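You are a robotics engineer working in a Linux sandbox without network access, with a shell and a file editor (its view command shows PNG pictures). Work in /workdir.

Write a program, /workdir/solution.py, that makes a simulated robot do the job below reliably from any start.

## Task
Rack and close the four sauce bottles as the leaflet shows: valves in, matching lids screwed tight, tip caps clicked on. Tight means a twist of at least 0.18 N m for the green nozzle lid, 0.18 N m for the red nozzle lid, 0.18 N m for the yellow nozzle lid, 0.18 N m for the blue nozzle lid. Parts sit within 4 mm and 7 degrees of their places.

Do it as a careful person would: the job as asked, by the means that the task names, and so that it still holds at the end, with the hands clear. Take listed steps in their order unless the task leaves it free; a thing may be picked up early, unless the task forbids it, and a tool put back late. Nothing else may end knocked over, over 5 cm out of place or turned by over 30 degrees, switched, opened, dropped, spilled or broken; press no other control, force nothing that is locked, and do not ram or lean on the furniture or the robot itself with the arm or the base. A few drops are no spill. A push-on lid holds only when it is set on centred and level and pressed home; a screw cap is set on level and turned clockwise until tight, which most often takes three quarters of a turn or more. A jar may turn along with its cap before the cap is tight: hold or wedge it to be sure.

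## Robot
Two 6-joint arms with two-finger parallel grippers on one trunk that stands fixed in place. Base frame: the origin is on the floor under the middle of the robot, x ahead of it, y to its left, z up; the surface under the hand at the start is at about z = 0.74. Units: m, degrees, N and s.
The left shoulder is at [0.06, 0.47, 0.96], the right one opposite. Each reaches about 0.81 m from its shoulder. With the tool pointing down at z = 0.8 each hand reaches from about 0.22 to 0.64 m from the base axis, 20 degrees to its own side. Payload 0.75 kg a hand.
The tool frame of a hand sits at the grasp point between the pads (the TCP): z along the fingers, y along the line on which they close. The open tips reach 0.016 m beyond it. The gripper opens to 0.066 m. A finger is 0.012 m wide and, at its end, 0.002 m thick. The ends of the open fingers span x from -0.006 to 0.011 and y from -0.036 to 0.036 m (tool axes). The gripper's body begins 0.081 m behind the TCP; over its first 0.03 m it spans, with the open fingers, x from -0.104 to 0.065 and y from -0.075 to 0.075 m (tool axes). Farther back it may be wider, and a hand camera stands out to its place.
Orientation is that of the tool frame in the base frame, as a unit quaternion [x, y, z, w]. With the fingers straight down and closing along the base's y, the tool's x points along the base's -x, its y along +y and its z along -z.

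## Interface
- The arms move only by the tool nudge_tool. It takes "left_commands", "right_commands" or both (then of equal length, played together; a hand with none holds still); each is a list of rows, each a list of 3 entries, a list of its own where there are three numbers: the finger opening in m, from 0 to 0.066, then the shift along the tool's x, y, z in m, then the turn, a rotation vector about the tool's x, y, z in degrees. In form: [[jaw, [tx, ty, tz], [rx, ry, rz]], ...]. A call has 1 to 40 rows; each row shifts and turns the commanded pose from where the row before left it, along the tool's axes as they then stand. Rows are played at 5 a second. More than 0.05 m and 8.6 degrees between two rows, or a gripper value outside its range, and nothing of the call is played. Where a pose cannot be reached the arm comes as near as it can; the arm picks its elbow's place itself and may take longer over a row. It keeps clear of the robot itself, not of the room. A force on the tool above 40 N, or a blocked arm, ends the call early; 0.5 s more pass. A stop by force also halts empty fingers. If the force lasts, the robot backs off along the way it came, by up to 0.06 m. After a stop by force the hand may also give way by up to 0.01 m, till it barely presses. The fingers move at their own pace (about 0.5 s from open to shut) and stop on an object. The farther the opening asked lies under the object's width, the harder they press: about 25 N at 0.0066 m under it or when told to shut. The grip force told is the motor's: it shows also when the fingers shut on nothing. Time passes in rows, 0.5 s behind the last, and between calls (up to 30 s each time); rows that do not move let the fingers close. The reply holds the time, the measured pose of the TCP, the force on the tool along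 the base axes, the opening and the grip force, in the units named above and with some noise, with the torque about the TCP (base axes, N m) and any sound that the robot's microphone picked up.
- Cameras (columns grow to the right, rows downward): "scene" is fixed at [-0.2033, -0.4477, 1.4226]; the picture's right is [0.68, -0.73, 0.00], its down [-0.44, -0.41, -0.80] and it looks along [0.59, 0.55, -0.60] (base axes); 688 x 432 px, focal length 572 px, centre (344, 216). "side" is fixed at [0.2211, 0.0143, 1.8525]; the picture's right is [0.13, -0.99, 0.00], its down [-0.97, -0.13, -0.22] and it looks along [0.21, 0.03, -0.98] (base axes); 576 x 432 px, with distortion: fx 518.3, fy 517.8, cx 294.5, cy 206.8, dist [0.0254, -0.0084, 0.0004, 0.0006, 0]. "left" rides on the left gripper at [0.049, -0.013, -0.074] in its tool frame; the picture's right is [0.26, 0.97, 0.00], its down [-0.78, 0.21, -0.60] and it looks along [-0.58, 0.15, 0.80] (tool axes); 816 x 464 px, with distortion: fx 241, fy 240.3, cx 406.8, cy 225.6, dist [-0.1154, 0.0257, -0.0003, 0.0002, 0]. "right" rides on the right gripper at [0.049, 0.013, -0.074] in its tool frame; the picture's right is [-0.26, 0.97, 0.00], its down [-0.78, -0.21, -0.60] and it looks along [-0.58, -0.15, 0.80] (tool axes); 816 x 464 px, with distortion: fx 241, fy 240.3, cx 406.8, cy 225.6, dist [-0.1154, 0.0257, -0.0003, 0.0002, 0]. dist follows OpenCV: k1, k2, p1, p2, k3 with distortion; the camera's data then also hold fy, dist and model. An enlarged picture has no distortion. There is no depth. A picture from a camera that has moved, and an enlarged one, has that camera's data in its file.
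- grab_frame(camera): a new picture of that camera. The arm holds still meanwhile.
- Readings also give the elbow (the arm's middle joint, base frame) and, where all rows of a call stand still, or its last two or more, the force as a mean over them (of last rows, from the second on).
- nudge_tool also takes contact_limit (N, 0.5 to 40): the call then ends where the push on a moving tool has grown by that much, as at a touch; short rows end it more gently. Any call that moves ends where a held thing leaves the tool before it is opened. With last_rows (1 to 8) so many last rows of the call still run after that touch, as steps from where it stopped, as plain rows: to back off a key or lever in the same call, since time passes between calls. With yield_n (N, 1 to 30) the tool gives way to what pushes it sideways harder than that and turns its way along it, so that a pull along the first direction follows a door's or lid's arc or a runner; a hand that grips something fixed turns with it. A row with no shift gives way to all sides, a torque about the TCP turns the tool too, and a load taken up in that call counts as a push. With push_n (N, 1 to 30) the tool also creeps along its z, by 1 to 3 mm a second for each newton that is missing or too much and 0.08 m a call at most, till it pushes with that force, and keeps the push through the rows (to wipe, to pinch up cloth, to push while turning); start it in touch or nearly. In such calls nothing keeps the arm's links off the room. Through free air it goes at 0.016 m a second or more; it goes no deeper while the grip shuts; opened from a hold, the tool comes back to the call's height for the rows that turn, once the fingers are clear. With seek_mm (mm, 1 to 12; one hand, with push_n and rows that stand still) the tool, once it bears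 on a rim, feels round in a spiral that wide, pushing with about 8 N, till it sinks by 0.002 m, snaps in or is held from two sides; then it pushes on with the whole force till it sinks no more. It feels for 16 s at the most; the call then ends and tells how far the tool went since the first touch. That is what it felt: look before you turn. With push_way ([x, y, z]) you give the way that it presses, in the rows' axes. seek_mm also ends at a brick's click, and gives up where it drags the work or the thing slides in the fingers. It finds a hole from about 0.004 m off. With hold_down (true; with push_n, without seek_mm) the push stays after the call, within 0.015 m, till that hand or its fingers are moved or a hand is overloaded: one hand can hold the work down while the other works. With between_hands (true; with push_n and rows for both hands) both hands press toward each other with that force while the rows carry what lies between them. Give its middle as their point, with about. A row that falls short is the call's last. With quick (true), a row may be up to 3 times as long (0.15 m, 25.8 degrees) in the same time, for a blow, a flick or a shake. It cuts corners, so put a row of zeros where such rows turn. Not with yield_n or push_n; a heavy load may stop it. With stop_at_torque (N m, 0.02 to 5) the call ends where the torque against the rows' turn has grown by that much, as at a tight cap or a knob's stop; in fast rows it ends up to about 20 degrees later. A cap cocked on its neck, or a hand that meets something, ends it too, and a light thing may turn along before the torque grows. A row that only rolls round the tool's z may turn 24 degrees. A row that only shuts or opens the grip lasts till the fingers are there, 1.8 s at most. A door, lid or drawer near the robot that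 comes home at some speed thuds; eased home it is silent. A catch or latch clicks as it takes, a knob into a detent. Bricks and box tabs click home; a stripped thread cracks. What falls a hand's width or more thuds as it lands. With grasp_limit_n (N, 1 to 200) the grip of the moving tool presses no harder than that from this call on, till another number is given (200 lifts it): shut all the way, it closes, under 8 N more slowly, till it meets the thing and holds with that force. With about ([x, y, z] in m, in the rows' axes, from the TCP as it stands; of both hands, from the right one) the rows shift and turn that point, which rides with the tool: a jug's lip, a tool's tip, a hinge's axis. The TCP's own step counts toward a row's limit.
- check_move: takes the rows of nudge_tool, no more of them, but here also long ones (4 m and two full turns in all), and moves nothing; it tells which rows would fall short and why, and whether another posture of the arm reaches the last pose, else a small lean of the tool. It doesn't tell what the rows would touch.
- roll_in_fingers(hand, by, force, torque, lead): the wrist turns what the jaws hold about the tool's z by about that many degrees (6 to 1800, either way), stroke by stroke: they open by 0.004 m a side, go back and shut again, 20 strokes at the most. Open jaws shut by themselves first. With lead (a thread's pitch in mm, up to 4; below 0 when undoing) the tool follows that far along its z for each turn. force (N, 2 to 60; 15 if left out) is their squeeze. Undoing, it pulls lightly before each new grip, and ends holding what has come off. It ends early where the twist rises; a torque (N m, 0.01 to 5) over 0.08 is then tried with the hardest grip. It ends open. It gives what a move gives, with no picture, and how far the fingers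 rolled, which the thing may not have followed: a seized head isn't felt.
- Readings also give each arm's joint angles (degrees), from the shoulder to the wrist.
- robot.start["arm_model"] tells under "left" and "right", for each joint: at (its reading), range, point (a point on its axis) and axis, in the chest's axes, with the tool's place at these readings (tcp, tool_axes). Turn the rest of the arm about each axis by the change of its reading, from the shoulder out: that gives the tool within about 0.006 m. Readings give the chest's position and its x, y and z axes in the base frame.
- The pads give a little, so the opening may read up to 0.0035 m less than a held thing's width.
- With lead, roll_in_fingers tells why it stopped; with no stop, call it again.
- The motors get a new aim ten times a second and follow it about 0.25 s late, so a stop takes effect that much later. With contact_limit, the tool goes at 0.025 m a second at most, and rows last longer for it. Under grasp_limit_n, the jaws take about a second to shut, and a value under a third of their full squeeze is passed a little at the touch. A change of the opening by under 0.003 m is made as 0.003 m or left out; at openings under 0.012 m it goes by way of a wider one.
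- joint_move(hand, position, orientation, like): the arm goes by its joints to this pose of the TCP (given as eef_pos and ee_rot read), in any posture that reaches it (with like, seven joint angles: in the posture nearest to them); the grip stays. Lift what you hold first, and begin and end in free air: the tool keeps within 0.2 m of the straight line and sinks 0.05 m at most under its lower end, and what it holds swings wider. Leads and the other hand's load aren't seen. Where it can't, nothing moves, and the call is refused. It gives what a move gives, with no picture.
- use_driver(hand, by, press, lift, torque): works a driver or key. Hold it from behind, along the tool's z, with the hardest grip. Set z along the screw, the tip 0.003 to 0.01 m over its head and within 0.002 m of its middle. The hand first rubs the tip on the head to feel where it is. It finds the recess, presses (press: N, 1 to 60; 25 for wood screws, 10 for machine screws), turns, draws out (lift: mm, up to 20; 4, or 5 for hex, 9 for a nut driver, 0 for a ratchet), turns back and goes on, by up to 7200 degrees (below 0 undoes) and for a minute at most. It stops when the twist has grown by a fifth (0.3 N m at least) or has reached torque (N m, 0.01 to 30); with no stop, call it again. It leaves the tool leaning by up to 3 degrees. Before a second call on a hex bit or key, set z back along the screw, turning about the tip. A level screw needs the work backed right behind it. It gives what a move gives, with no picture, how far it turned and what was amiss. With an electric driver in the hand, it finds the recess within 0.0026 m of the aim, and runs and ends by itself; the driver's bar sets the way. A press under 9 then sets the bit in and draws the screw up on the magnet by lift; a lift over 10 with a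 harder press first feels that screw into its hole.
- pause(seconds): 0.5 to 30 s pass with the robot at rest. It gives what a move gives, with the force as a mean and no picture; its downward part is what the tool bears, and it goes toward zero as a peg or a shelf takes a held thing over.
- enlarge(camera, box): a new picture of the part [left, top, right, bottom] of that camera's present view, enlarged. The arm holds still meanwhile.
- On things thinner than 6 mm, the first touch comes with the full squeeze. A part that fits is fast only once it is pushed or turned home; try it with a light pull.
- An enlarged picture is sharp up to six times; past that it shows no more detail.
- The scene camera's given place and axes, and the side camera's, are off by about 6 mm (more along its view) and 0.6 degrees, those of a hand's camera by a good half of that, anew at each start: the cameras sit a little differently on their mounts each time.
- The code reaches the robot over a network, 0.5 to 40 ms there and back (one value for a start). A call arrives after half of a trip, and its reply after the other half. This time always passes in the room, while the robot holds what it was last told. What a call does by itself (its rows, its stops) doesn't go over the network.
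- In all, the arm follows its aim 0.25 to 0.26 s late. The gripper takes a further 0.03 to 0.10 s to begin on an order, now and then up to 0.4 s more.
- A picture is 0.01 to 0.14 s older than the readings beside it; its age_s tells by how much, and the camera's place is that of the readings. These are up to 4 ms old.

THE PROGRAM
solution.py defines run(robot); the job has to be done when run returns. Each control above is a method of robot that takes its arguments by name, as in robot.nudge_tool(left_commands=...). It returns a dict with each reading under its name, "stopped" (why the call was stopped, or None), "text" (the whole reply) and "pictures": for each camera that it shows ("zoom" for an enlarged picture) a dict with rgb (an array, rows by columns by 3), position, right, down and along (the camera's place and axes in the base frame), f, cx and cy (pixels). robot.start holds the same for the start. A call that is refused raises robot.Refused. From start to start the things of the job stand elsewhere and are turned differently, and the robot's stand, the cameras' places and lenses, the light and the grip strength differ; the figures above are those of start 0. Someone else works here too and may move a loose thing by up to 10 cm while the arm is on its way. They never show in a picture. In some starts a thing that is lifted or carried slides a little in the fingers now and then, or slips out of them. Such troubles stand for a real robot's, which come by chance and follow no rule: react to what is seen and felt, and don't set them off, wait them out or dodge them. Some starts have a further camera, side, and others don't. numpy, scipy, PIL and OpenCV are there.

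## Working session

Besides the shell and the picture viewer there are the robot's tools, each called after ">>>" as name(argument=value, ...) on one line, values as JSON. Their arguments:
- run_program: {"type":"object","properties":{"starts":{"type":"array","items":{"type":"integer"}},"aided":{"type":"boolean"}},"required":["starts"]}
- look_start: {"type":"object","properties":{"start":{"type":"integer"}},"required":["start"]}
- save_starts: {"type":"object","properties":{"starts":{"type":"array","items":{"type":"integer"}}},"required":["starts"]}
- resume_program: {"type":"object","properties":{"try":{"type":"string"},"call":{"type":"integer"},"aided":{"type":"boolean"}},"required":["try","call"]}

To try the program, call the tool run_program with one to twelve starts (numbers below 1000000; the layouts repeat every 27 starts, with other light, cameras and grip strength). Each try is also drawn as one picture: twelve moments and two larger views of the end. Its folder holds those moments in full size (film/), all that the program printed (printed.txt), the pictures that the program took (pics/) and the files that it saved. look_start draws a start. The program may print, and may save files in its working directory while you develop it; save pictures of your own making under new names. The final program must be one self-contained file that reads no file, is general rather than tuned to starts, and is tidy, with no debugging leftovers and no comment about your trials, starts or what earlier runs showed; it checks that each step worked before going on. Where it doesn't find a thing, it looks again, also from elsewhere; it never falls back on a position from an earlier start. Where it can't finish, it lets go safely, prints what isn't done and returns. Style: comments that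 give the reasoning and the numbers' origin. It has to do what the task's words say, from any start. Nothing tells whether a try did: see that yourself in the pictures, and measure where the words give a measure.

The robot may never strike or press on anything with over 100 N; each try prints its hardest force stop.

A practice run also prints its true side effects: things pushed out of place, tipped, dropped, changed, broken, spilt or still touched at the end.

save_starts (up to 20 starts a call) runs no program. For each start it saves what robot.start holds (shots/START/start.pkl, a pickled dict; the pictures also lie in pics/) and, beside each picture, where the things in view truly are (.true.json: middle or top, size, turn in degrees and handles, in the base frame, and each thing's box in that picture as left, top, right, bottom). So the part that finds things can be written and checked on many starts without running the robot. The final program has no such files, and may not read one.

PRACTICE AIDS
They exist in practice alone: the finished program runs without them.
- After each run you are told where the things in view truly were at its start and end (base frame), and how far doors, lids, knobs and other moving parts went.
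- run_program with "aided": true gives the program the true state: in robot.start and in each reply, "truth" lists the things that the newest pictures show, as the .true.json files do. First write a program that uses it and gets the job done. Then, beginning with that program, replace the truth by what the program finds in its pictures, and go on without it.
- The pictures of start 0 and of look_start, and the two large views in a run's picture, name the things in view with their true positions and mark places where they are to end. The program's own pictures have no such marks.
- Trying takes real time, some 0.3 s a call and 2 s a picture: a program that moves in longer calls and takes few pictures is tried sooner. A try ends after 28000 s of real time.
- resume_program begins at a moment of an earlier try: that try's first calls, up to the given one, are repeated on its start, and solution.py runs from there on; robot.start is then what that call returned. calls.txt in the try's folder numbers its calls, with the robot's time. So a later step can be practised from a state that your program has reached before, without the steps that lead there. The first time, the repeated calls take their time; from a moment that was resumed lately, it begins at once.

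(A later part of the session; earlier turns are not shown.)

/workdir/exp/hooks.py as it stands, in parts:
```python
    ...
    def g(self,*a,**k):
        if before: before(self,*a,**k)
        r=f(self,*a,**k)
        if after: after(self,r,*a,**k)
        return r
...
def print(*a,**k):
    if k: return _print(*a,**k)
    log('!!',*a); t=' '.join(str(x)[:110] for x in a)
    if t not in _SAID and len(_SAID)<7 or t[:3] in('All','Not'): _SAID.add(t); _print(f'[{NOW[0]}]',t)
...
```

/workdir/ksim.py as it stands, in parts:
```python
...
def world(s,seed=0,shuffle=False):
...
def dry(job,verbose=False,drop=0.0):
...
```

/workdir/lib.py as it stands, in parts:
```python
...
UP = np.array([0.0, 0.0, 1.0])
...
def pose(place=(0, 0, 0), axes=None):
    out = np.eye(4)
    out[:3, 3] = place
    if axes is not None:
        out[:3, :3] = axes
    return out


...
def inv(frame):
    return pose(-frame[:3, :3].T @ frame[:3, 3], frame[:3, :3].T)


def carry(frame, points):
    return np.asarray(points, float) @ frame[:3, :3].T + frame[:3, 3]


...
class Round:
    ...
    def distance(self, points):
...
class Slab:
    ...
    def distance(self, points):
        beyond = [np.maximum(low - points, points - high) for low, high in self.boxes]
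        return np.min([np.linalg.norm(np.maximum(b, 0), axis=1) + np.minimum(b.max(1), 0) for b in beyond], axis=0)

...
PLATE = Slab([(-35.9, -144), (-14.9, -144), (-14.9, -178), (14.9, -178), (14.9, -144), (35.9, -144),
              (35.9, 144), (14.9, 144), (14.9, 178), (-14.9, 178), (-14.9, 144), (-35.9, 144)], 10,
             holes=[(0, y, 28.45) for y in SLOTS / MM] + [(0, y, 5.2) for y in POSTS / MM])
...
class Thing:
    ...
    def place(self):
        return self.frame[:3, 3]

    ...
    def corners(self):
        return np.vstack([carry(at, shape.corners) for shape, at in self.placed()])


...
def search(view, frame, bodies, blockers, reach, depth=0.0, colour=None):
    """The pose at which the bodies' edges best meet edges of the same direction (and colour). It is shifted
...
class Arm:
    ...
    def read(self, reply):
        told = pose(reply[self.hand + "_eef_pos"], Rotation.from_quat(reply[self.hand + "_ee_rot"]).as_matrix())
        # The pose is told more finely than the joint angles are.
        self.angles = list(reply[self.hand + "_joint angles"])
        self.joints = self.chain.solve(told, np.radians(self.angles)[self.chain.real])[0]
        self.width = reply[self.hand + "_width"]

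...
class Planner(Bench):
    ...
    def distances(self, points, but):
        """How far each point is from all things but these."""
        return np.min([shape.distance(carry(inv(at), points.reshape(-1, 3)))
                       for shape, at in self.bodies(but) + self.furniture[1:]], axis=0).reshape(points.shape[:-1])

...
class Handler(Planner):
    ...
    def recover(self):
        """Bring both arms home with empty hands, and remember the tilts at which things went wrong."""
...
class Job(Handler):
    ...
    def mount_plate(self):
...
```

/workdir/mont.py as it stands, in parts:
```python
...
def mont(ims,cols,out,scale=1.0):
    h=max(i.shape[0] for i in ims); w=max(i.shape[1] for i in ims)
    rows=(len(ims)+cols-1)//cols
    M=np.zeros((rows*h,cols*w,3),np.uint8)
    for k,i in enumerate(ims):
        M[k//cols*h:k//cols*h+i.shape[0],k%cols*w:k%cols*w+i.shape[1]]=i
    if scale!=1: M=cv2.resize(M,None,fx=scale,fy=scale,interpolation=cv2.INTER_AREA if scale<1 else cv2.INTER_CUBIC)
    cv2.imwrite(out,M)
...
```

>>> run_program(starts=[65,34,36,40,46,48])

```text
start 65: the program ran to its end; ended at 1655 s after 950 calls; force stops 0; side effects: none; picture: runs/046_start65/film.png
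truly, at the start (base frame, m): black bottle plate middle [0.448, -0.027, 0.745], turned -90.0 degrees; mint sauce bottle middle [0.675, 0.401, 0.807], turned -61.0 degrees; drip valve middle [0.343, 0.124, 0.751], turned -173.0 degrees; red wine jus bottle middle [0.38, 0.294, 0.807], turned 165.0 degrees; drip valve middle [0.588, 0.364, 0.751], turned -166.0 degrees; mustard bottle middle [0.485, 0.292, 0.807], turned -81.0 degrees; drip valve middle [0.654, -0.124, 0.751], turned -121.0 degrees; aioli bottle middle [0.45, 0.377, 0.807], turned -10.0 degrees; drip valve middle [0.345, -0.2, 0.751], turned 99.0 degrees; green nozzle lid middle [0.418, -0.286, 0.767], turned 105.0 degrees; green tip cap middle [0.322, 0.032, 0.75], turned -65.0 degrees; red nozzle lid middle [0.591, -0.255, 0.767], turned -93.0 degrees; red tip cap middle [0.647, 0.105, 0.75], turned 85.0 degrees; yellow nozzle lid middle [0.682, -0.287, 0.767], turned 135.0 degrees; yellow tip cap middle [0.34, 0.182, 0.75], turned 92.0 degrees; blue nozzle lid middle [0.516, -0.286, 0.767], turned 158.0 degrees
truly, at the end (base frame, m): black bottle plate middle [0.563, 0.034, 0.797], turned -90.0 degrees; mint sauce bottle middle [0.563, 0.142, 0.817], turned 63.0 degrees; red wine jus bottle middle [0.562, 0.071, 0.817], turned -105.0 degrees; drip valve middle [0.563, 0.142, 0.886], turned -98.0 degrees; mustard bottle middle [0.563, -0.001, 0.817], turned 104.0 degrees; drip valve middle [0.564, -0.001, 0.886], turned 26.0 degrees; aioli bottle middle [0.563, -0.075, 0.817], turned 68.0 degrees; drip valve middle [0.563, -0.074, 0.886], turned 68.0 degrees; green nozzle lid middle [0.563, 0.142, 0.897], turned 171.0 degrees; green tip cap middle [0.563, 0.142, 0.924], turned 35.0 degrees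; red nozzle lid middle [0.562, 0.071, 0.897], turned -161.0 degrees; red tip cap middle [0.562, 0.071, 0.924], turned 116.0 degrees; yellow nozzle lid middle [0.563, -0.001, 0.897], turned 161.0 degrees; yellow tip cap middle [0.563, -0.001, 0.924], turned 12.0 degrees; blue nozzle lid middle [0.563, -0.075, 0.897], turned 148.0 degrees; blue tip cap middle [0.563, -0.075, 0.924], turned -113.0 degrees
[42] no longer where it was: valve
[950] All four bottles are racked and closed.

start 34: the program ran to its end; ended at 1589 s after 966 calls; force stops 0; side effects: none; picture: runs/046_start34/film.png
truly, at the start (base frame, m): black bottle plate middle [0.376, 0.039, 0.745], turned -91.0 degrees; mint sauce bottle middle [0.523, 0.394, 0.807], turned -2.0 degrees; drip valve middle [0.327, 0.26, 0.751], turned -107.0 degrees; red wine jus bottle middle [0.427, 0.275, 0.807], turned -75.0 degrees; drip valve middle [0.304, 0.343, 0.751], turned 65.0 degrees; mustard bottle middle [0.52, 0.281, 0.807], turned -100.0 degrees; drip valve middle [0.344, -0.18, 0.751], turned 3.0 degrees; aioli bottle middle [0.439, 0.399, 0.807], turned 10.0 degrees; drip valve middle [0.354, -0.281, 0.751], turned -33.0 degrees; green nozzle lid middle [0.645, -0.179, 0.767], turned -93.0 degrees; green tip cap middle [0.281, -0.093, 0.75], turned 159.0 degrees; red nozzle lid middle [0.272, -0.241, 0.767], turned -10.0 degrees; red tip cap middle [0.584, -0.1, 0.75], turned 103.0 degrees; yellow nozzle lid middle [0.465, -0.286, 0.767], turned -52.0 degrees; yellow tip cap middle [0.273, 0.087, 0.75], turned -91.0 degrees; blue nozzle lid middle [0.579, -0.266, 0.767], turned 143.0 degrees
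truly, at the end (base frame, m): black bottle plate middle [0.512, 0.035, 0.797], turned -90.0 degrees; mint sauce bottle middle [0.513, 0.143, 0.817], turned 141.0 degrees; drip valve middle [0.512, 0.072, 0.886], turned 97.0 degrees; red wine jus bottle middle [0.512, 0.071, 0.817], turned 142.0 degrees; drip valve middle [0.514, 0.143, 0.886], turned -99.0 degrees; mustard bottle middle [0.513, -0.002, 0.817], turned 42.0 degrees; drip valve middle [0.512, -0.002, 0.886], turned -138.0 degrees; aioli bottle middle [0.513, -0.074, 0.817], turned 49.0 degrees; drip valve middle [0.513, -0.074, 0.886], turned -173.0 degrees; green nozzle lid middle [0.513, 0.143, 0.897], turned -67.0 degrees; green tip cap middle [0.513, 0.143, 0.924], turned -170.0 degrees; red nozzle lid middle [0.512, 0.071, 0.897], turned 108.0 degrees; red tip cap middle [0.512, 0.071, 0.924], turned 95.0 degrees; yellow nozzle lid middle [0.513, -0.002, 0.897], turned -18.0 degrees; yellow tip cap middle [0.513, -0.002, 0.924], turned -170.0 degrees; blue nozzle lid middle [0.513, -0.074, 0.897], turned 65.0 degrees
[966] All four bottles are racked and closed.

start 36: the program ran to its end; ended at 1474 s after 918 calls; force stops 0; side effects: none; picture: runs/046_start36/film.png
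truly, at the start (base frame, m): black bottle plate middle [0.338, -0.015, 0.745], turned -90.0 degrees; mint sauce bottle middle [0.302, 0.348, 0.807], turned 78.0 degrees; drip valve middle [0.409, 0.234, 0.751], turned 113.0 degrees; red wine jus bottle middle [0.256, 0.218, 0.807], turned 28.0 degrees; drip valve middle [0.239, 0.131, 0.751], turned 99.0 degrees; mustard bottle middle [0.638, 0.265, 0.807], turned 155.0 degrees; drip valve middle [0.281, -0.245, 0.751], turned -72.0 degrees; aioli bottle middle [0.41, 0.319, 0.807], turned 29.0 degrees; drip valve middle [0.267, -0.338, 0.751], turned -23.0 degrees; green nozzle lid middle [0.383, -0.281, 0.767], turned -90.0 degrees; green tip cap middle [0.412, -0.353, 0.75], turned 38.0 degrees; red nozzle lid middle [0.632, -0.325, 0.767], turned 11.0 degrees; red tip cap middle [0.548, -0.106, 0.75], turned -156.0 degrees; yellow nozzle lid middle [0.241, -0.167, 0.767], turned -169.0 degrees; yellow tip cap middle [0.455, -0.253, 0.75], turned -108.0 degrees; blue nozzle lid middle [0.537, -0.296, 0.767], turned 145.0 degrees
truly, at the end (base frame, m): black bottle plate middle [0.462, -0.015, 0.797], turned -90.0 degrees; mint sauce bottle middle [0.463, 0.093, 0.817], turned 108.0 degrees; drip valve middle [0.463, 0.022, 0.886], turned 160.0 degrees; red wine jus bottle middle [0.462, 0.021, 0.817], turned -88.0 degrees; drip valve middle [0.463, 0.093, 0.886], turned 27.0 degrees; mustard bottle middle [0.463, -0.051, 0.817], turned -109.0 degrees; drip valve middle [0.462, -0.051, 0.886], turned -50.0 degrees; aioli bottle middle [0.462, -0.124, 0.817], turned 91.0 degrees; drip valve middle [0.462, -0.123, 0.886], turned 62.0 degrees; green nozzle lid middle [0.463, 0.093, 0.897], turned -47.0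 degrees; green tip cap middle [0.463, 0.093, 0.924], turned 152.0 degrees; red nozzle lid middle [0.462, 0.021, 0.897], turned 74.0 degrees; red tip cap middle [0.462, 0.021, 0.924], turned 104.0 degrees; yellow nozzle lid middle [0.463, -0.051, 0.897], turned 96.0 degrees; yellow tip cap middle [0.463, -0.051, 0.924], turned -178.0 degrees; blue nozzle lid middle [0.462, -0.124, 0.897], turned 98.0 degrees
[119] a move was stopped: stopped in row 4 (left hand): the held thing left the tool; the commanded pose is now the 
[918] All four bottles are racked and closed.

start 40: the program ran to its end; ended at 1428 s after 893 calls; force stops 0; side effects: none; picture: runs/046_start40/film.png
truly, at the start (base frame, m): black bottle plate middle [0.324, 0.027, 0.745], turned -87.0 degrees; mint sauce bottle middle [0.273, 0.394, 0.807], turned -32.0 degrees; drip valve middle [0.539, 0.419, 0.751], turned 96.0 degrees; red wine jus bottle middle [0.367, 0.333, 0.807], turned -142.0 degrees; drip valve middle [0.47, 0.415, 0.751], turned -77.0 degrees; mustard bottle middle [0.485, 0.308, 0.807], turned -73.0 degrees; drip valve middle [0.568, -0.109, 0.751], turned 14.0 degrees; aioli bottle middle [0.609, 0.294, 0.807], turned -23.0 degrees; drip valve middle [0.288, -0.28, 0.751], turned -123.0 degrees; green nozzle lid middle [0.646, -0.262, 0.767], turned 71.0 degrees; green tip cap middle [0.239, 0.113, 0.75], turned 13.0 degrees; red nozzle lid middle [0.496, -0.286, 0.767], turned -107.0 degrees; red tip cap middle [0.247, 0.042, 0.75], turned -99.0 degrees; yellow nozzle lid middle [0.458, -0.195, 0.767], turned -145.0 degrees; yellow tip cap middle [0.586, 0.055, 0.75], turned 94.0 degrees; blue nozzle lid middle [0.315, -0.195, 0.767], turned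 1.0 degrees
truly, at the end (base frame, m): black bottle plate middle [0.463, 0.035, 0.797], turned -90.0 degrees; mint sauce bottle middle [0.463, 0.142, 0.817], turned 153.0 degrees; drip valve middle [0.463, -0.074, 0.886], turned 125.0 degrees; red wine jus bottle middle [0.462, 0.072, 0.817], turned -57.0 degrees; drip valve middle [0.463, 0.141, 0.886], turned -80.0 degrees; mustard bottle middle [0.464, 0.0, 0.817], turned 154.0 degrees; drip valve middle [0.462, 0.072, 0.886], turned 131.0 degrees; aioli bottle middle [0.463, -0.074, 0.817], turned 40.0 degrees; drip valve middle [0.464, -0.001, 0.886], turned 148.0 degrees; green nozzle lid middle [0.463, 0.142, 0.897], turned 47.0 degrees; green tip cap middle [0.463, 0.142, 0.924], turned 83.0 degrees; red nozzle lid middle [0.462, 0.072, 0.897], turned -159.0 degrees; red tip cap middle [0.462, 0.072, 0.924], turned 1.0 degrees; yellow nozzle lid middle [0.464, 0.0, 0.897], turned 172.0 degrees; yellow tip cap middle [0.464, 0.0, 0.924], turned -96.0 degrees; blue nozzle lid middle [0.463, -0.074, 0.897], turned -165.0 degrees
[893] All four bottles are racked and closed.

start 46: the program ran to its end; ended at 1617 s after 971 calls; force stops 0; side effects: none; picture: runs/046_start46/film.png
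truly, at the start (base frame, m): black bottle plate middle [0.388, -0.065, 0.745], turned -90.0 degrees; mint sauce bottle middle [0.509, 0.17, 0.807], turned -93.0 degrees; drip valve middle [0.317, 0.158, 0.751], turned 24.0 degrees; red wine jus bottle middle [0.425, 0.225, 0.807], turned -12.0 degrees; drip valve middle [0.602, 0.121, 0.751], turned -17.0 degrees; mustard bottle middle [0.684, 0.307, 0.807], turned -18.0 degrees; drip valve middle [0.403, -0.293, 0.751], turned 30.0 degrees; aioli bottle middle [0.313, 0.254, 0.807], turned -136.0 degrees; drip valve middle [0.615, -0.218, 0.751], turned -100.0 degrees; green nozzle lid middle [0.301, -0.352, 0.767], turned -77.0 degrees; green tip cap middle [0.31, -0.164, 0.75], turned -41.0 degrees; red nozzle lid middle [0.579, -0.412, 0.767], turned 167.0 degrees; red tip cap middle [0.287, -0.024, 0.75], turned -99.0 degrees; yellow nozzle lid middle [0.407, -0.376, 0.767], turned -156.0 degrees; yellow tip cap middle [0.318, -0.293, 0.75], turned 68.0 degrees; blue nozzle lid middle [0.698, -0.309, 0.767], turned 102.0 degrees
truly, at the end (base frame, m): black bottle plate middle [0.512, -0.065, 0.797], turned -90.0 degrees; mint sauce bottle middle [0.511, 0.044, 0.817], turned 105.0 degrees; drip valve middle [0.512, -0.028, 0.886], turned -69.0 degrees; red wine jus bottle middle [0.512, -0.028, 0.817], turned 78.0 degrees; drip valve middle [0.512, 0.044, 0.886], turned -15.0 degrees; mustard bottle middle [0.513, -0.1, 0.817], turned 64.0 degrees; drip valve middle [0.511, -0.175, 0.886], turned 142.0 degrees; aioli bottle middle [0.511, -0.174, 0.817], turned -17.0 degrees; drip valve middle [0.513, -0.101, 0.886], turned 109.0 degrees; green nozzle lid middle [0.511, 0.044, 0.897], turned -17.0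 degrees; green tip cap middle [0.511, 0.044, 0.924], turned -141.0 degrees; red nozzle lid middle [0.512, -0.028, 0.897], turned 109.0 degrees; red tip cap middle [0.512, -0.028, 0.924], turned 156.0 degrees; yellow nozzle lid middle [0.513, -0.1, 0.897], turned 101.0 degrees; yellow tip cap middle [0.513, -0.1, 0.924], turned -163.0 degrees; blue nozzle lid middle [0.511, -0.174, 0.897], turned 123.0 degrees
[971] All four bottles are racked and closed.

start 48: the program ran to its end; ended at 1535 s after 951 calls; force stops 0; side effects: none; picture: runs/046_start48/film.png
truly, at the start (base frame, m): black bottle plate middle [0.335, 0.105, 0.745], turned -92.0 degrees; mint sauce bottle middle [0.518, 0.437, 0.807], turned 177.0 degrees; drip valve middle [0.297, 0.372, 0.751], turned 88.0 degrees; red wine jus bottle middle [0.422, 0.346, 0.807], turned 87.0 degrees; drip valve middle [0.315, 0.471, 0.751], turned 41.0 degrees; mustard bottle middle [0.238, 0.293, 0.807], turned -49.0 degrees; drip valve middle [0.375, -0.153, 0.751], turned 142.0 degrees; aioli bottle middle [0.413, 0.456, 0.807], turned 171.0 degrees; drip valve middle [0.334, -0.231, 0.751], turned -153.0 degrees; green nozzle lid middle [0.231, -0.23, 0.767], turned 89.0 degrees; green tip cap middle [0.296, -0.1, 0.75], turned -14.0 degrees; red nozzle lid middle [0.643, -0.179, 0.767], turned -141.0 degrees; red tip cap middle [0.56, 0.143, 0.75], turned 167.0 degrees; yellow nozzle lid middle [0.54, -0.244, 0.767], turned -5.0 degrees; yellow tip cap middle [0.267, -0.032, 0.75], turned 170.0 degrees; blue nozzle lid middle [0.462, -0.168, 0.767], turned 101.0 degrees
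truly, at the end (base frame, m): black bottle plate middle [0.462, 0.086, 0.797], turned -90.0 degrees; mint sauce bottle middle [0.461, 0.194, 0.817], turned -53.0 degrees; red wine jus bottle middle [0.462, 0.121, 0.817], turned -145.0 degrees; drip valve middle [0.463, -0.022, 0.886], turned 79.0 degrees; mustard bottle middle [0.461, 0.051, 0.817], turned -152.0 degrees; drip valve middle [0.463, 0.121, 0.886], turned 9.0 degrees; aioli bottle middle [0.463, -0.022, 0.817], turned -124.0 degrees; drip valve middle [0.462, 0.051, 0.886], turned 156.0 degrees; green nozzle lid middle [0.461, 0.194, 0.897], turned -136.0 degrees; green tip cap middle [0.461, 0.194, 0.924], turned 25.0 degrees; red nozzle lid middle [0.462, 0.121, 0.897], turned 139.0 degrees; red tip cap middle [0.462, 0.121, 0.924], turned -133.0 degrees; yellow nozzle lid middle [0.461, 0.051, 0.897], turned -47.0 degrees; yellow tip cap middle [0.461, 0.051, 0.924], turned -131.0 degrees; blue nozzle lid middle [0.463, -0.022, 0.897], turned 36.0 degrees; blue tip cap middle [0.463, -0.022, 0.924], turned 41.0 degrees
[551] no longer where it was: green lid
[951] All four bottles are racked and closed.
```

```bash
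cd /workdir && cat mont.py | head -20; ls runs/046_start65/film | head -20; python3 - <<'E'
import re,glob,collections
for d in sorted(glob.glob('runs/04[456]_*')):
    L=open(d+'/dev.txt').read().split('\n')
    low=[]; cand=[]; g=[]; ng=0; clicks=[]; hang=0; sett=[]; rooms=[]
    for l in L:
        m=re.search(r'look (\w) (.*?) (held)? ?([\d.]+) (\d+) \[',l)
        if m and float(m[4])<0.42: low.append((m[2].strip().split()[-1][:3]+('H' if m[3] else ''),float(m[4])))
        if 'gauge' in l:
            ng+=1
            if 'gauge True' in l: g.append(ng); ng=0
        if 'hang' in l: hang+=1
        m=re.search(r'settle (\d+) ',l)
        if m: sett.append(int(m[1]))
        m=re.search(r'FETCH.* room ([\d.-]+)',l)
        if m and float(m[1])<7: rooms.append(float(m[1]))
    nins=sum('inserted' in l for l in L)
    print(d[5:],'gauge',g,'hang',hang,'settle5',sum(s>=5 for s in sett),'offers',len(sett)-sum('grasped' in l for l in L)-2*1,'/',nins,'rooms',rooms,'low',low)
E
```

```text
import sys,cv2,numpy as np
def mont(ims,cols,out,scale=1.0):
    h=max(i.shape[0] for i in ims); w=max(i.shape[1] for i in ims)
    rows=(len(ims)+cols-1)//cols
    M=np.zeros((rows*h,cols*w,3),np.uint8)
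    for k,i in enumerate(ims):
        M[k//cols*h:k//cols*h+i.shape[0],k%cols*w:k%cols*w+i.shape[1]]=i
    if scale!=1: M=cv2.resize(M,None,fx=scale,fy=scale,interpolation=cv2.INTER_AREA if scale<1 else cv2.INTER_CUBIC)
    cv2.imwrite(out,M)
if __name__=='__main__':
    out=sys.argv[1];cols=int(sys.argv[2]);sc=float(sys.argv[3])
    ims=[]
    for f in sys.argv[4:]:
        i=cv2.imread(f); cv2.putText(i,f[-34:],(4,14),0,0.5,(0,255,255),1); ims.append(i)
    mont(ims,cols,out,sc)
00_0s.png
01_56s.png
02_101s.png
03_165s.png
04_260s.png
05_401s.png
06_556s.png
07_770s.png
08_966s.png
09_1191s.png
10_1404s.png
11_1655s.png
044_start54 gauge [1, 1, 1, 3] hang 1 settle5 18 offers 18 / 16 rooms [5.6] low [('botH', 0.4), ('lid', 0.38), ('lid', 0.37), ('capH', 0.33), ('capH', 0.4)]
044_start55 gauge [1, 3, 1, 1] hang 1 settle5 9 offers 16 / 16 rooms [] low [('capH', 0.32), ('capH', 0.36), ('cap', 0.41)]
044_start60 gauge [2, 1, 1, 1] hang 1 settle5 15 offers 17 / 16 rooms [] low [('capH', 0.41), ('capH', 0.39)]
044_start62 gauge [1, 1, 1, 1] hang 1 settle5 13 offers 16 / 16 rooms [6.9] low []
044_start67 gauge [1, 2, 1, 1, 1] hang 1 settle5 11 offers 17 / 16 rooms [6.2, 5.1] low [('cap', 0.41), ('capH', 0.4), ('cap', 0.38), ('capH', 0.33), ('capH', 0.4)]
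044_start73 gauge [1, 1, 1, 2] hang 1 settle5 12 offers 16 / 16 rooms [] low []
045_start38 gauge [2, 1, 1, 2] hang 1 settle5 8 offers 16 / 15 rooms [] low []
045_start42 gauge [1, 1, 1, 1] hang 1 settle5 10 offers 17 / 16 rooms [] low [('pla', 0.11), ('cap', 0.41), ('capH', 0.37), ('capH', 0.41), ('cap', 0.4)]
045_start44 gauge [1, 1, 1, 2] hang 1 settle5 16 offers 17 / 16 rooms [] low []
045_start50 gauge [3, 3, 1, 1] hang 1 settle5 9 offers 17 / 16 rooms [3.1] low [('cap', 0.36), ('cap', 0.4)]
045_start53 gauge [1, 1, 1, 1] hang 1 settle5 14 offers 17 / 16 rooms [] low [('val', 0.1), ('val', 0.15)]
045_start74 gauge [1, 1, 1, 1, 1] hang 1 settle5 9 offers 16 / 16 rooms [3.5, 6.5, 1.0] low [('cap', 0.0), ('cap', 0.0), ('capH', 0.37), ('capH', 0.3), ('capH', 0.4), ('capH', 0.41), ('capH', 0.35)]
046_start34 gauge [1, 1, 1, 2] hang 1 settle5 15 offers 16 / 16 rooms [] low [('cap', 0.38), ('capH', 0.31)]
046_start36 gauge [1, 1, 1, 2] hang 1 settle5 13 offers 17 / 16 rooms [] low []
046_start40 gauge [1, 1, 1, 1] hang 1 settle5 10 offers 17 / 16 rooms [] low [('cap', 0.39), ('capH', 0.35)]
046_start46 gauge [5, 1, 1, 1] hang 1 settle5 12 offers 16 / 16 rooms [] low [('capH', 0.38)]
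046_start48 gauge [1, 1, 3, 1] hang 1 settle5 12 offers 17 / 16 rooms [] low []
046_start65 gauge [1, 1, 2, 1] hang 1 settle5 10 offers 16 / 16 rooms [] low [('capH', 0.36)]
```

```bash
cd /workdir && grep -E "STROKES|stroke|grasped" runs/046_start46/dev.txt | awk '/STROKES/{n++} n==1' | cut -c1-120 | head -24; python3 - <<'E'
import cv2,glob,numpy as np
from mont import mont
ims=[]
for d in sorted(glob.glob('runs/046_*'))+['runs/045_start74','runs/045_start53']:
    i=cv2.imread(d+'/film.png')[600:,:640]; cv2.putText(i,d[5:],(4,390),0,0.6,(0,255,255),1); ims.append(i)
mont(ims,3,'v/end46.png',0.8)
E
```

```text
[363] STROKES red lid right 35 [105, -15] [65, 25]
[373]   stroke 12.0 full False M 0.21 F 16 z 876.7
[383]   stroke 12.0 full False M 0.19 F 16 z 875.6
[393]   stroke 12.0 full False M 0.21 F 16 z 874.2
[403]   stroke 12.0 full False M 0.2 F 18 z 873.2
[413]   stroke 12.0 full False M 0.36 F 18 z 871.3
[421]   stroke 26.0 gauge False M 0.32 F 31 z 870.7
[429]   stroke 26.0 gauge False M 0.2 F 34 z 870.8
[437]   stroke 26.0 gauge False M 0.14 F 34 z 871.0
[445]   stroke 26.0 gauge False M 0.15 F 34 z 870.6
[454]   stroke 26.0 gauge True M 0.08 F 9 z 870.7
[461]   stroke 26.0 full False M 0.32 F 30 z 870.6
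[469]   stroke 28.0 full False M 0.41 F 29 z 870.6
[477]   stroke 29.6093 full False M 0.34 F 36 z 870.7
[485]   stroke 26.8572 full False M 0.36 F 33 z 870.5
[493]   stroke 26.8572 full False M 0.12 F 36 z 870.8
[504]   grasped w 24.1 sq 33.3 pad-part [1.1, 0.2, 26.7]
```

View /workdir/v/end46.png

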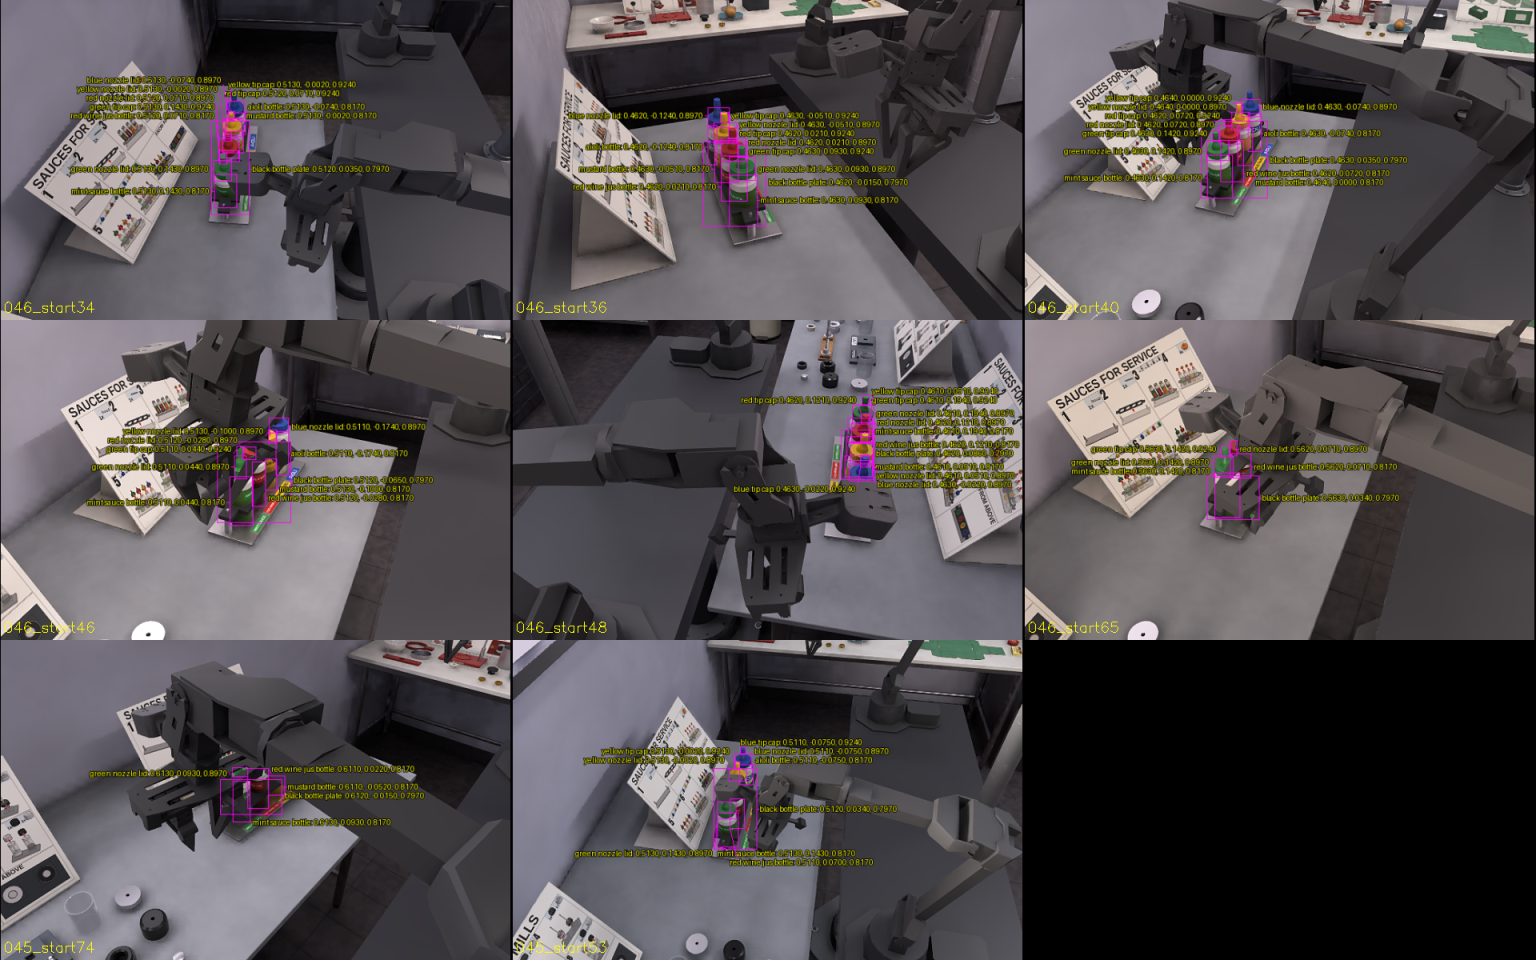

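```bash
cd /workdir && grep -h -E "no longer where|not seen where it was" runs/0[234]*/printed.txt | sed 's/^\[[0-9]*\] //' | sed -E 's/(green|red|yellow|blue) //' | sort | uniq -c; grep -l "left the tool" runs/*/dev.txt | while read f; do grep -E "FETCH|left the tool" $f | grep -B1 "left the tool" | grep FETCH | cut -c1-60 | sed "s|^|$(dirname $f) |"; done
cat > t78.py <<'E'
from ksim import *
for seed in range(int(sys.argv[1]),int(sys.argv[2])):
    s=seed%27; job=world(s,seed); rng=job.rng; p=job.plate; f0=p.frame
    for _ in range(2000):
        a=rng.uniform(0,6.283); d=rng.uniform(0.05,0.1)*np.array([np.cos(a),np.sin(a),0]); f=pose(d)@f0
        pts=carry(f,PLATE.skin); rel=pts-job.rack.place
        others=[t for t in job.things if t is not p]
        if rel[:,0].min()>-0.28 and job.distances(pts,[p]).min()>0.004 and all(PLATE.distance(carry(inv(f),t.corners()*[1,1,0]+UP*0.745)).min()>0.004 for t in others if t.round): break
    else: print(seed,'no place'); continue
    p.frame=f
    def work():
        for _ in range(3):
            try: job.mount_plate(); return
            except Trouble as t: lib.print(t); job.recover()
    job.work=work; S=dry(job)
    print(seed,(d[:2]*1000).round(),p.place[:2].round(3),'OK' if p.on else 'FAIL',len(S.moves),set(S.bad),flush=True)
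E
export OMP_NUM_THREADS=1; python3 t78.py 0 40 > /tmp/k1.txt 2>&1 & python3 t78.py 40 81 > /tmp/k2.txt 2>&1; wait; cat /tmp/k1.txt /tmp/k2.txt | grep -c OK;  cat /tmp/k1.txt /tmp/k2.txt | grep -v "OK.*set()" | cut -c1-200
```

```text
      6 no longer where it was: cap
      9 no longer where it was: lid
      5 no longer where it was: valve
      9 the bottle is not seen where it was
      2 the cap is not seen where it was
      1 the lid is not seen where it was set down
      8 the plate is not seen where it was
      1 the valve is not seen where it was
runs/032_start4 [133] FETCH green bottle [408.9, 380.6, 740.0] left tilt 10 
runs/032_start9 [262] FETCH blue bottle [413.3, 318.0, 740.9] left tilt 45 h
runs/032_start9 [664] FETCH red lid [638.0, -324.3, 740.0] right tilt 25 h 5
runs/032_start9 [939] FETCH yellow lid [266.8, -249.2, 740.0] right tilt 25 
runs/034_start18 [321] FETCH blue bottle [588.1, 406.9, 740.3] angle 90 left 
runs/035_start49 [91] FETCH yellow bottle [359.0, 436.6, 740.0] angle 0 left 
runs/041_start70 [190] FETCH blue bottle [412.1, 0.5, 741.1] angle 0 right ti
runs/044_start73 [107] FETCH yellow bottle [685.9, 307.4, 740.0] angle 0 left
runs/045_start74 [158] FETCH yellow bottle [413.7, -4.3, 742.0] angle 0 right
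runs/046_start36 [112] FETCH yellow bottle [643.0, 265.2, 740.0] angle 0 left
81
15 [ -1. -57.] [ 0.512 -0.113] OK 1 {'the left arm finds no free way to [ 0.387 -0.01   0.79 ]'}
32 [ -9. -73.] [0.456 0.087] OK 2 {'the left arm finds no free way to [0.329 0.172 0.789]'}
61 [ 17. -53.] [0.498 0.034] OK 3 {'the left arm finds no free way to [0.396 0.145 0.789]'}
```

```bash
cd /workdir && grep -l "plate is not seen where" runs/*/printed.txt; for f in $(grep -l "plate is not seen where" runs/*/printed.txt | tail -1); do cat $f | cut -c1-150; done; grep -n -B3 -A6 "look . plate  0.11" runs/045_start42/dev.txt | cut -c1-150;  grep -n -B8 -A8 "cap  0.0 " runs/045_start74/dev.txt | cut -c1-150
```

```text
runs/032_start12/printed.txt
runs/032_start9/printed.txt
[110] a move was stopped: stopped in row 22 (left hand): the force on the tool passed its limit at 40 N (the readings are from after the stop); the co
[161] the plate is not seen where it was
[164] a move was stopped: stopped in row 7 (left hand): the force on the tool passed its limit at 40 N (the readings are from after the stop); the com
[167] a move was stopped: stopped in row 4 (left hand): the force on the tool passed its limit at 40 N (the readings are from after the stop); the com
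[194] a move was stopped: stopped in row 22 (left hand): the force on the tool passed its limit at 40 N (the readings are from after the stop); the co
[222] the plate is not seen where it was
[272] a move was stopped: stopped in row 5 (left hand): the held thing left the tool; the commanded pose is now the measured one
[423] no bottle for the blue slot is to be seen
[502] no bottle for the blue slot is to be seen
[581] no bottle for the blue slot is to be seen
[746] a move was stopped: stopped in row 4 (left hand): the held thing left the tool; the commanded pose is now the measured one
[756] no longer where it was: yellow lid
[910] the green lid sticks 0.0095 m above its seat
[930] a move was stopped: stopped in row 3 (left hand): the force on the tool passed its limit at 40 N (the readings are from after the stop); the com
[951] a move was stopped: stopped in row 8 (right hand): the held thing left the tool; the commanded pose is now the measured one
[1050] the green lid sticks 0.0094 m above its seat
[1148] no lid for the yellow slot is to be seen
[1175] the green lid sticks 0.0109 m above its seat
[1254] no lid for the yellow slot is to be seen
[1281] the green lid sticks 0.0143 m above its seat
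[1360] no lid for the yellow slot is to be seen
[1387] the green lid sticks 0.0112 m above its seat
[1466] no lid for the yellow slot is to be seen
[1493] the green lid sticks 0.0105 m above its seat
[1528] Not done: blue bottle, blue valve, green lid, yellow lid, blue lid, green cap, yellow cap, blue cap
63-[93]   look r red bottle held 0.66 565 [-0.7, -0.5, 0.3, -0.1, -0.4, 0.0]
64-[95]   look r red bottle held 0.63 535 [-0.6, -0.0, -0.0, -0.0, 0.3, -0.0]
65-[96]   look r plate  0.43 20 [1.1, -0.1, -3.4, 0.0, 0.5, -0.1]
66:[97]   look r plate  0.11 4 [1.3, -0.0, -5.2, -0.2, -0.5, -0.5]
67-[103]   settle 5 [0.6, -2.0, 0.2]
68-[104]   lower from [0.0, 0.0, 45.9]
69-[105]   lowered [0.1, 0.0, 1.0] [2.2, -0.5, 3.1]
70-[106]   look r red bottle held 0.62 486 [0.5, 0.0, 0.0, 0.0, -0.3, -0.0]
71-[106]   inserted [-0.4, -0.2, 1.0] lean 0.3
72-[109]   look r red bottle  0.61 516 [-0.7, 0.4, 0.2, 0.0, -0.2, -0.0]
14-[42]   cand red cap [(0.94, 1.0)]
15-[42] detect [('green cap', [682.0, -139.5]), ('red cap', [474.5, 140.5]), ('yellow cap', [422.0, 173.0]), ('blue cap', [392.0, 78.0])]
16-[43] checkpoint platered
17-[43] ===== plate red cpu 18 real 127
18-[43] RELOCATE green cap
19-[43] FETCH green cap [681.1, -140.2, 740.0] angle 0 right tilt 40 40 h 40 -40 room 3.5 to [551.7, -243.3, 752.0]
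20-[45]   look r green cap  0.96 64 [0.9, -0.2, -1.9, -0.1, 0.6, -0.0]
21-[45]   stands green cap [681.9, -139.7, 738.1]
22:[47]   look r green cap  0.0 0 [0.0, 0.0, 0.0, 0.0, 0.0, 0.0]
23:[48]   look r green cap  0.0 0 [0.0, 0.0, 0.0, 0.0, 0.0, 0.0]
24-[48]   stands green cap [681.9, -139.7, 738.1]
25-[48]   settle 0 [0.9, 0.2, 0.2]
26-[49]   grasped w 14.3 sq 32.6 pad-part [2.2, 0.8, 13.1]
27-[51]   look r green cap held 0.5 152 [-1.3, -0.1, 1.8, -0.1, 0.6, 0.0]
28-[54]   look r green cap held 0.57 176 [-0.6, 0.1, 0.4, 0.1, -1.6, -0.0]
29-[54]   lower from [-2.4, 1.9, 18.6]
30-[55]   lowered [0.1, 1.0, 1.4] [-9.7, -5.3, 8.0]
31-[58]   look r green cap  0.67 234 [0.1, 0.6, -1.1, -0.3, -0.5, 0.0]
```

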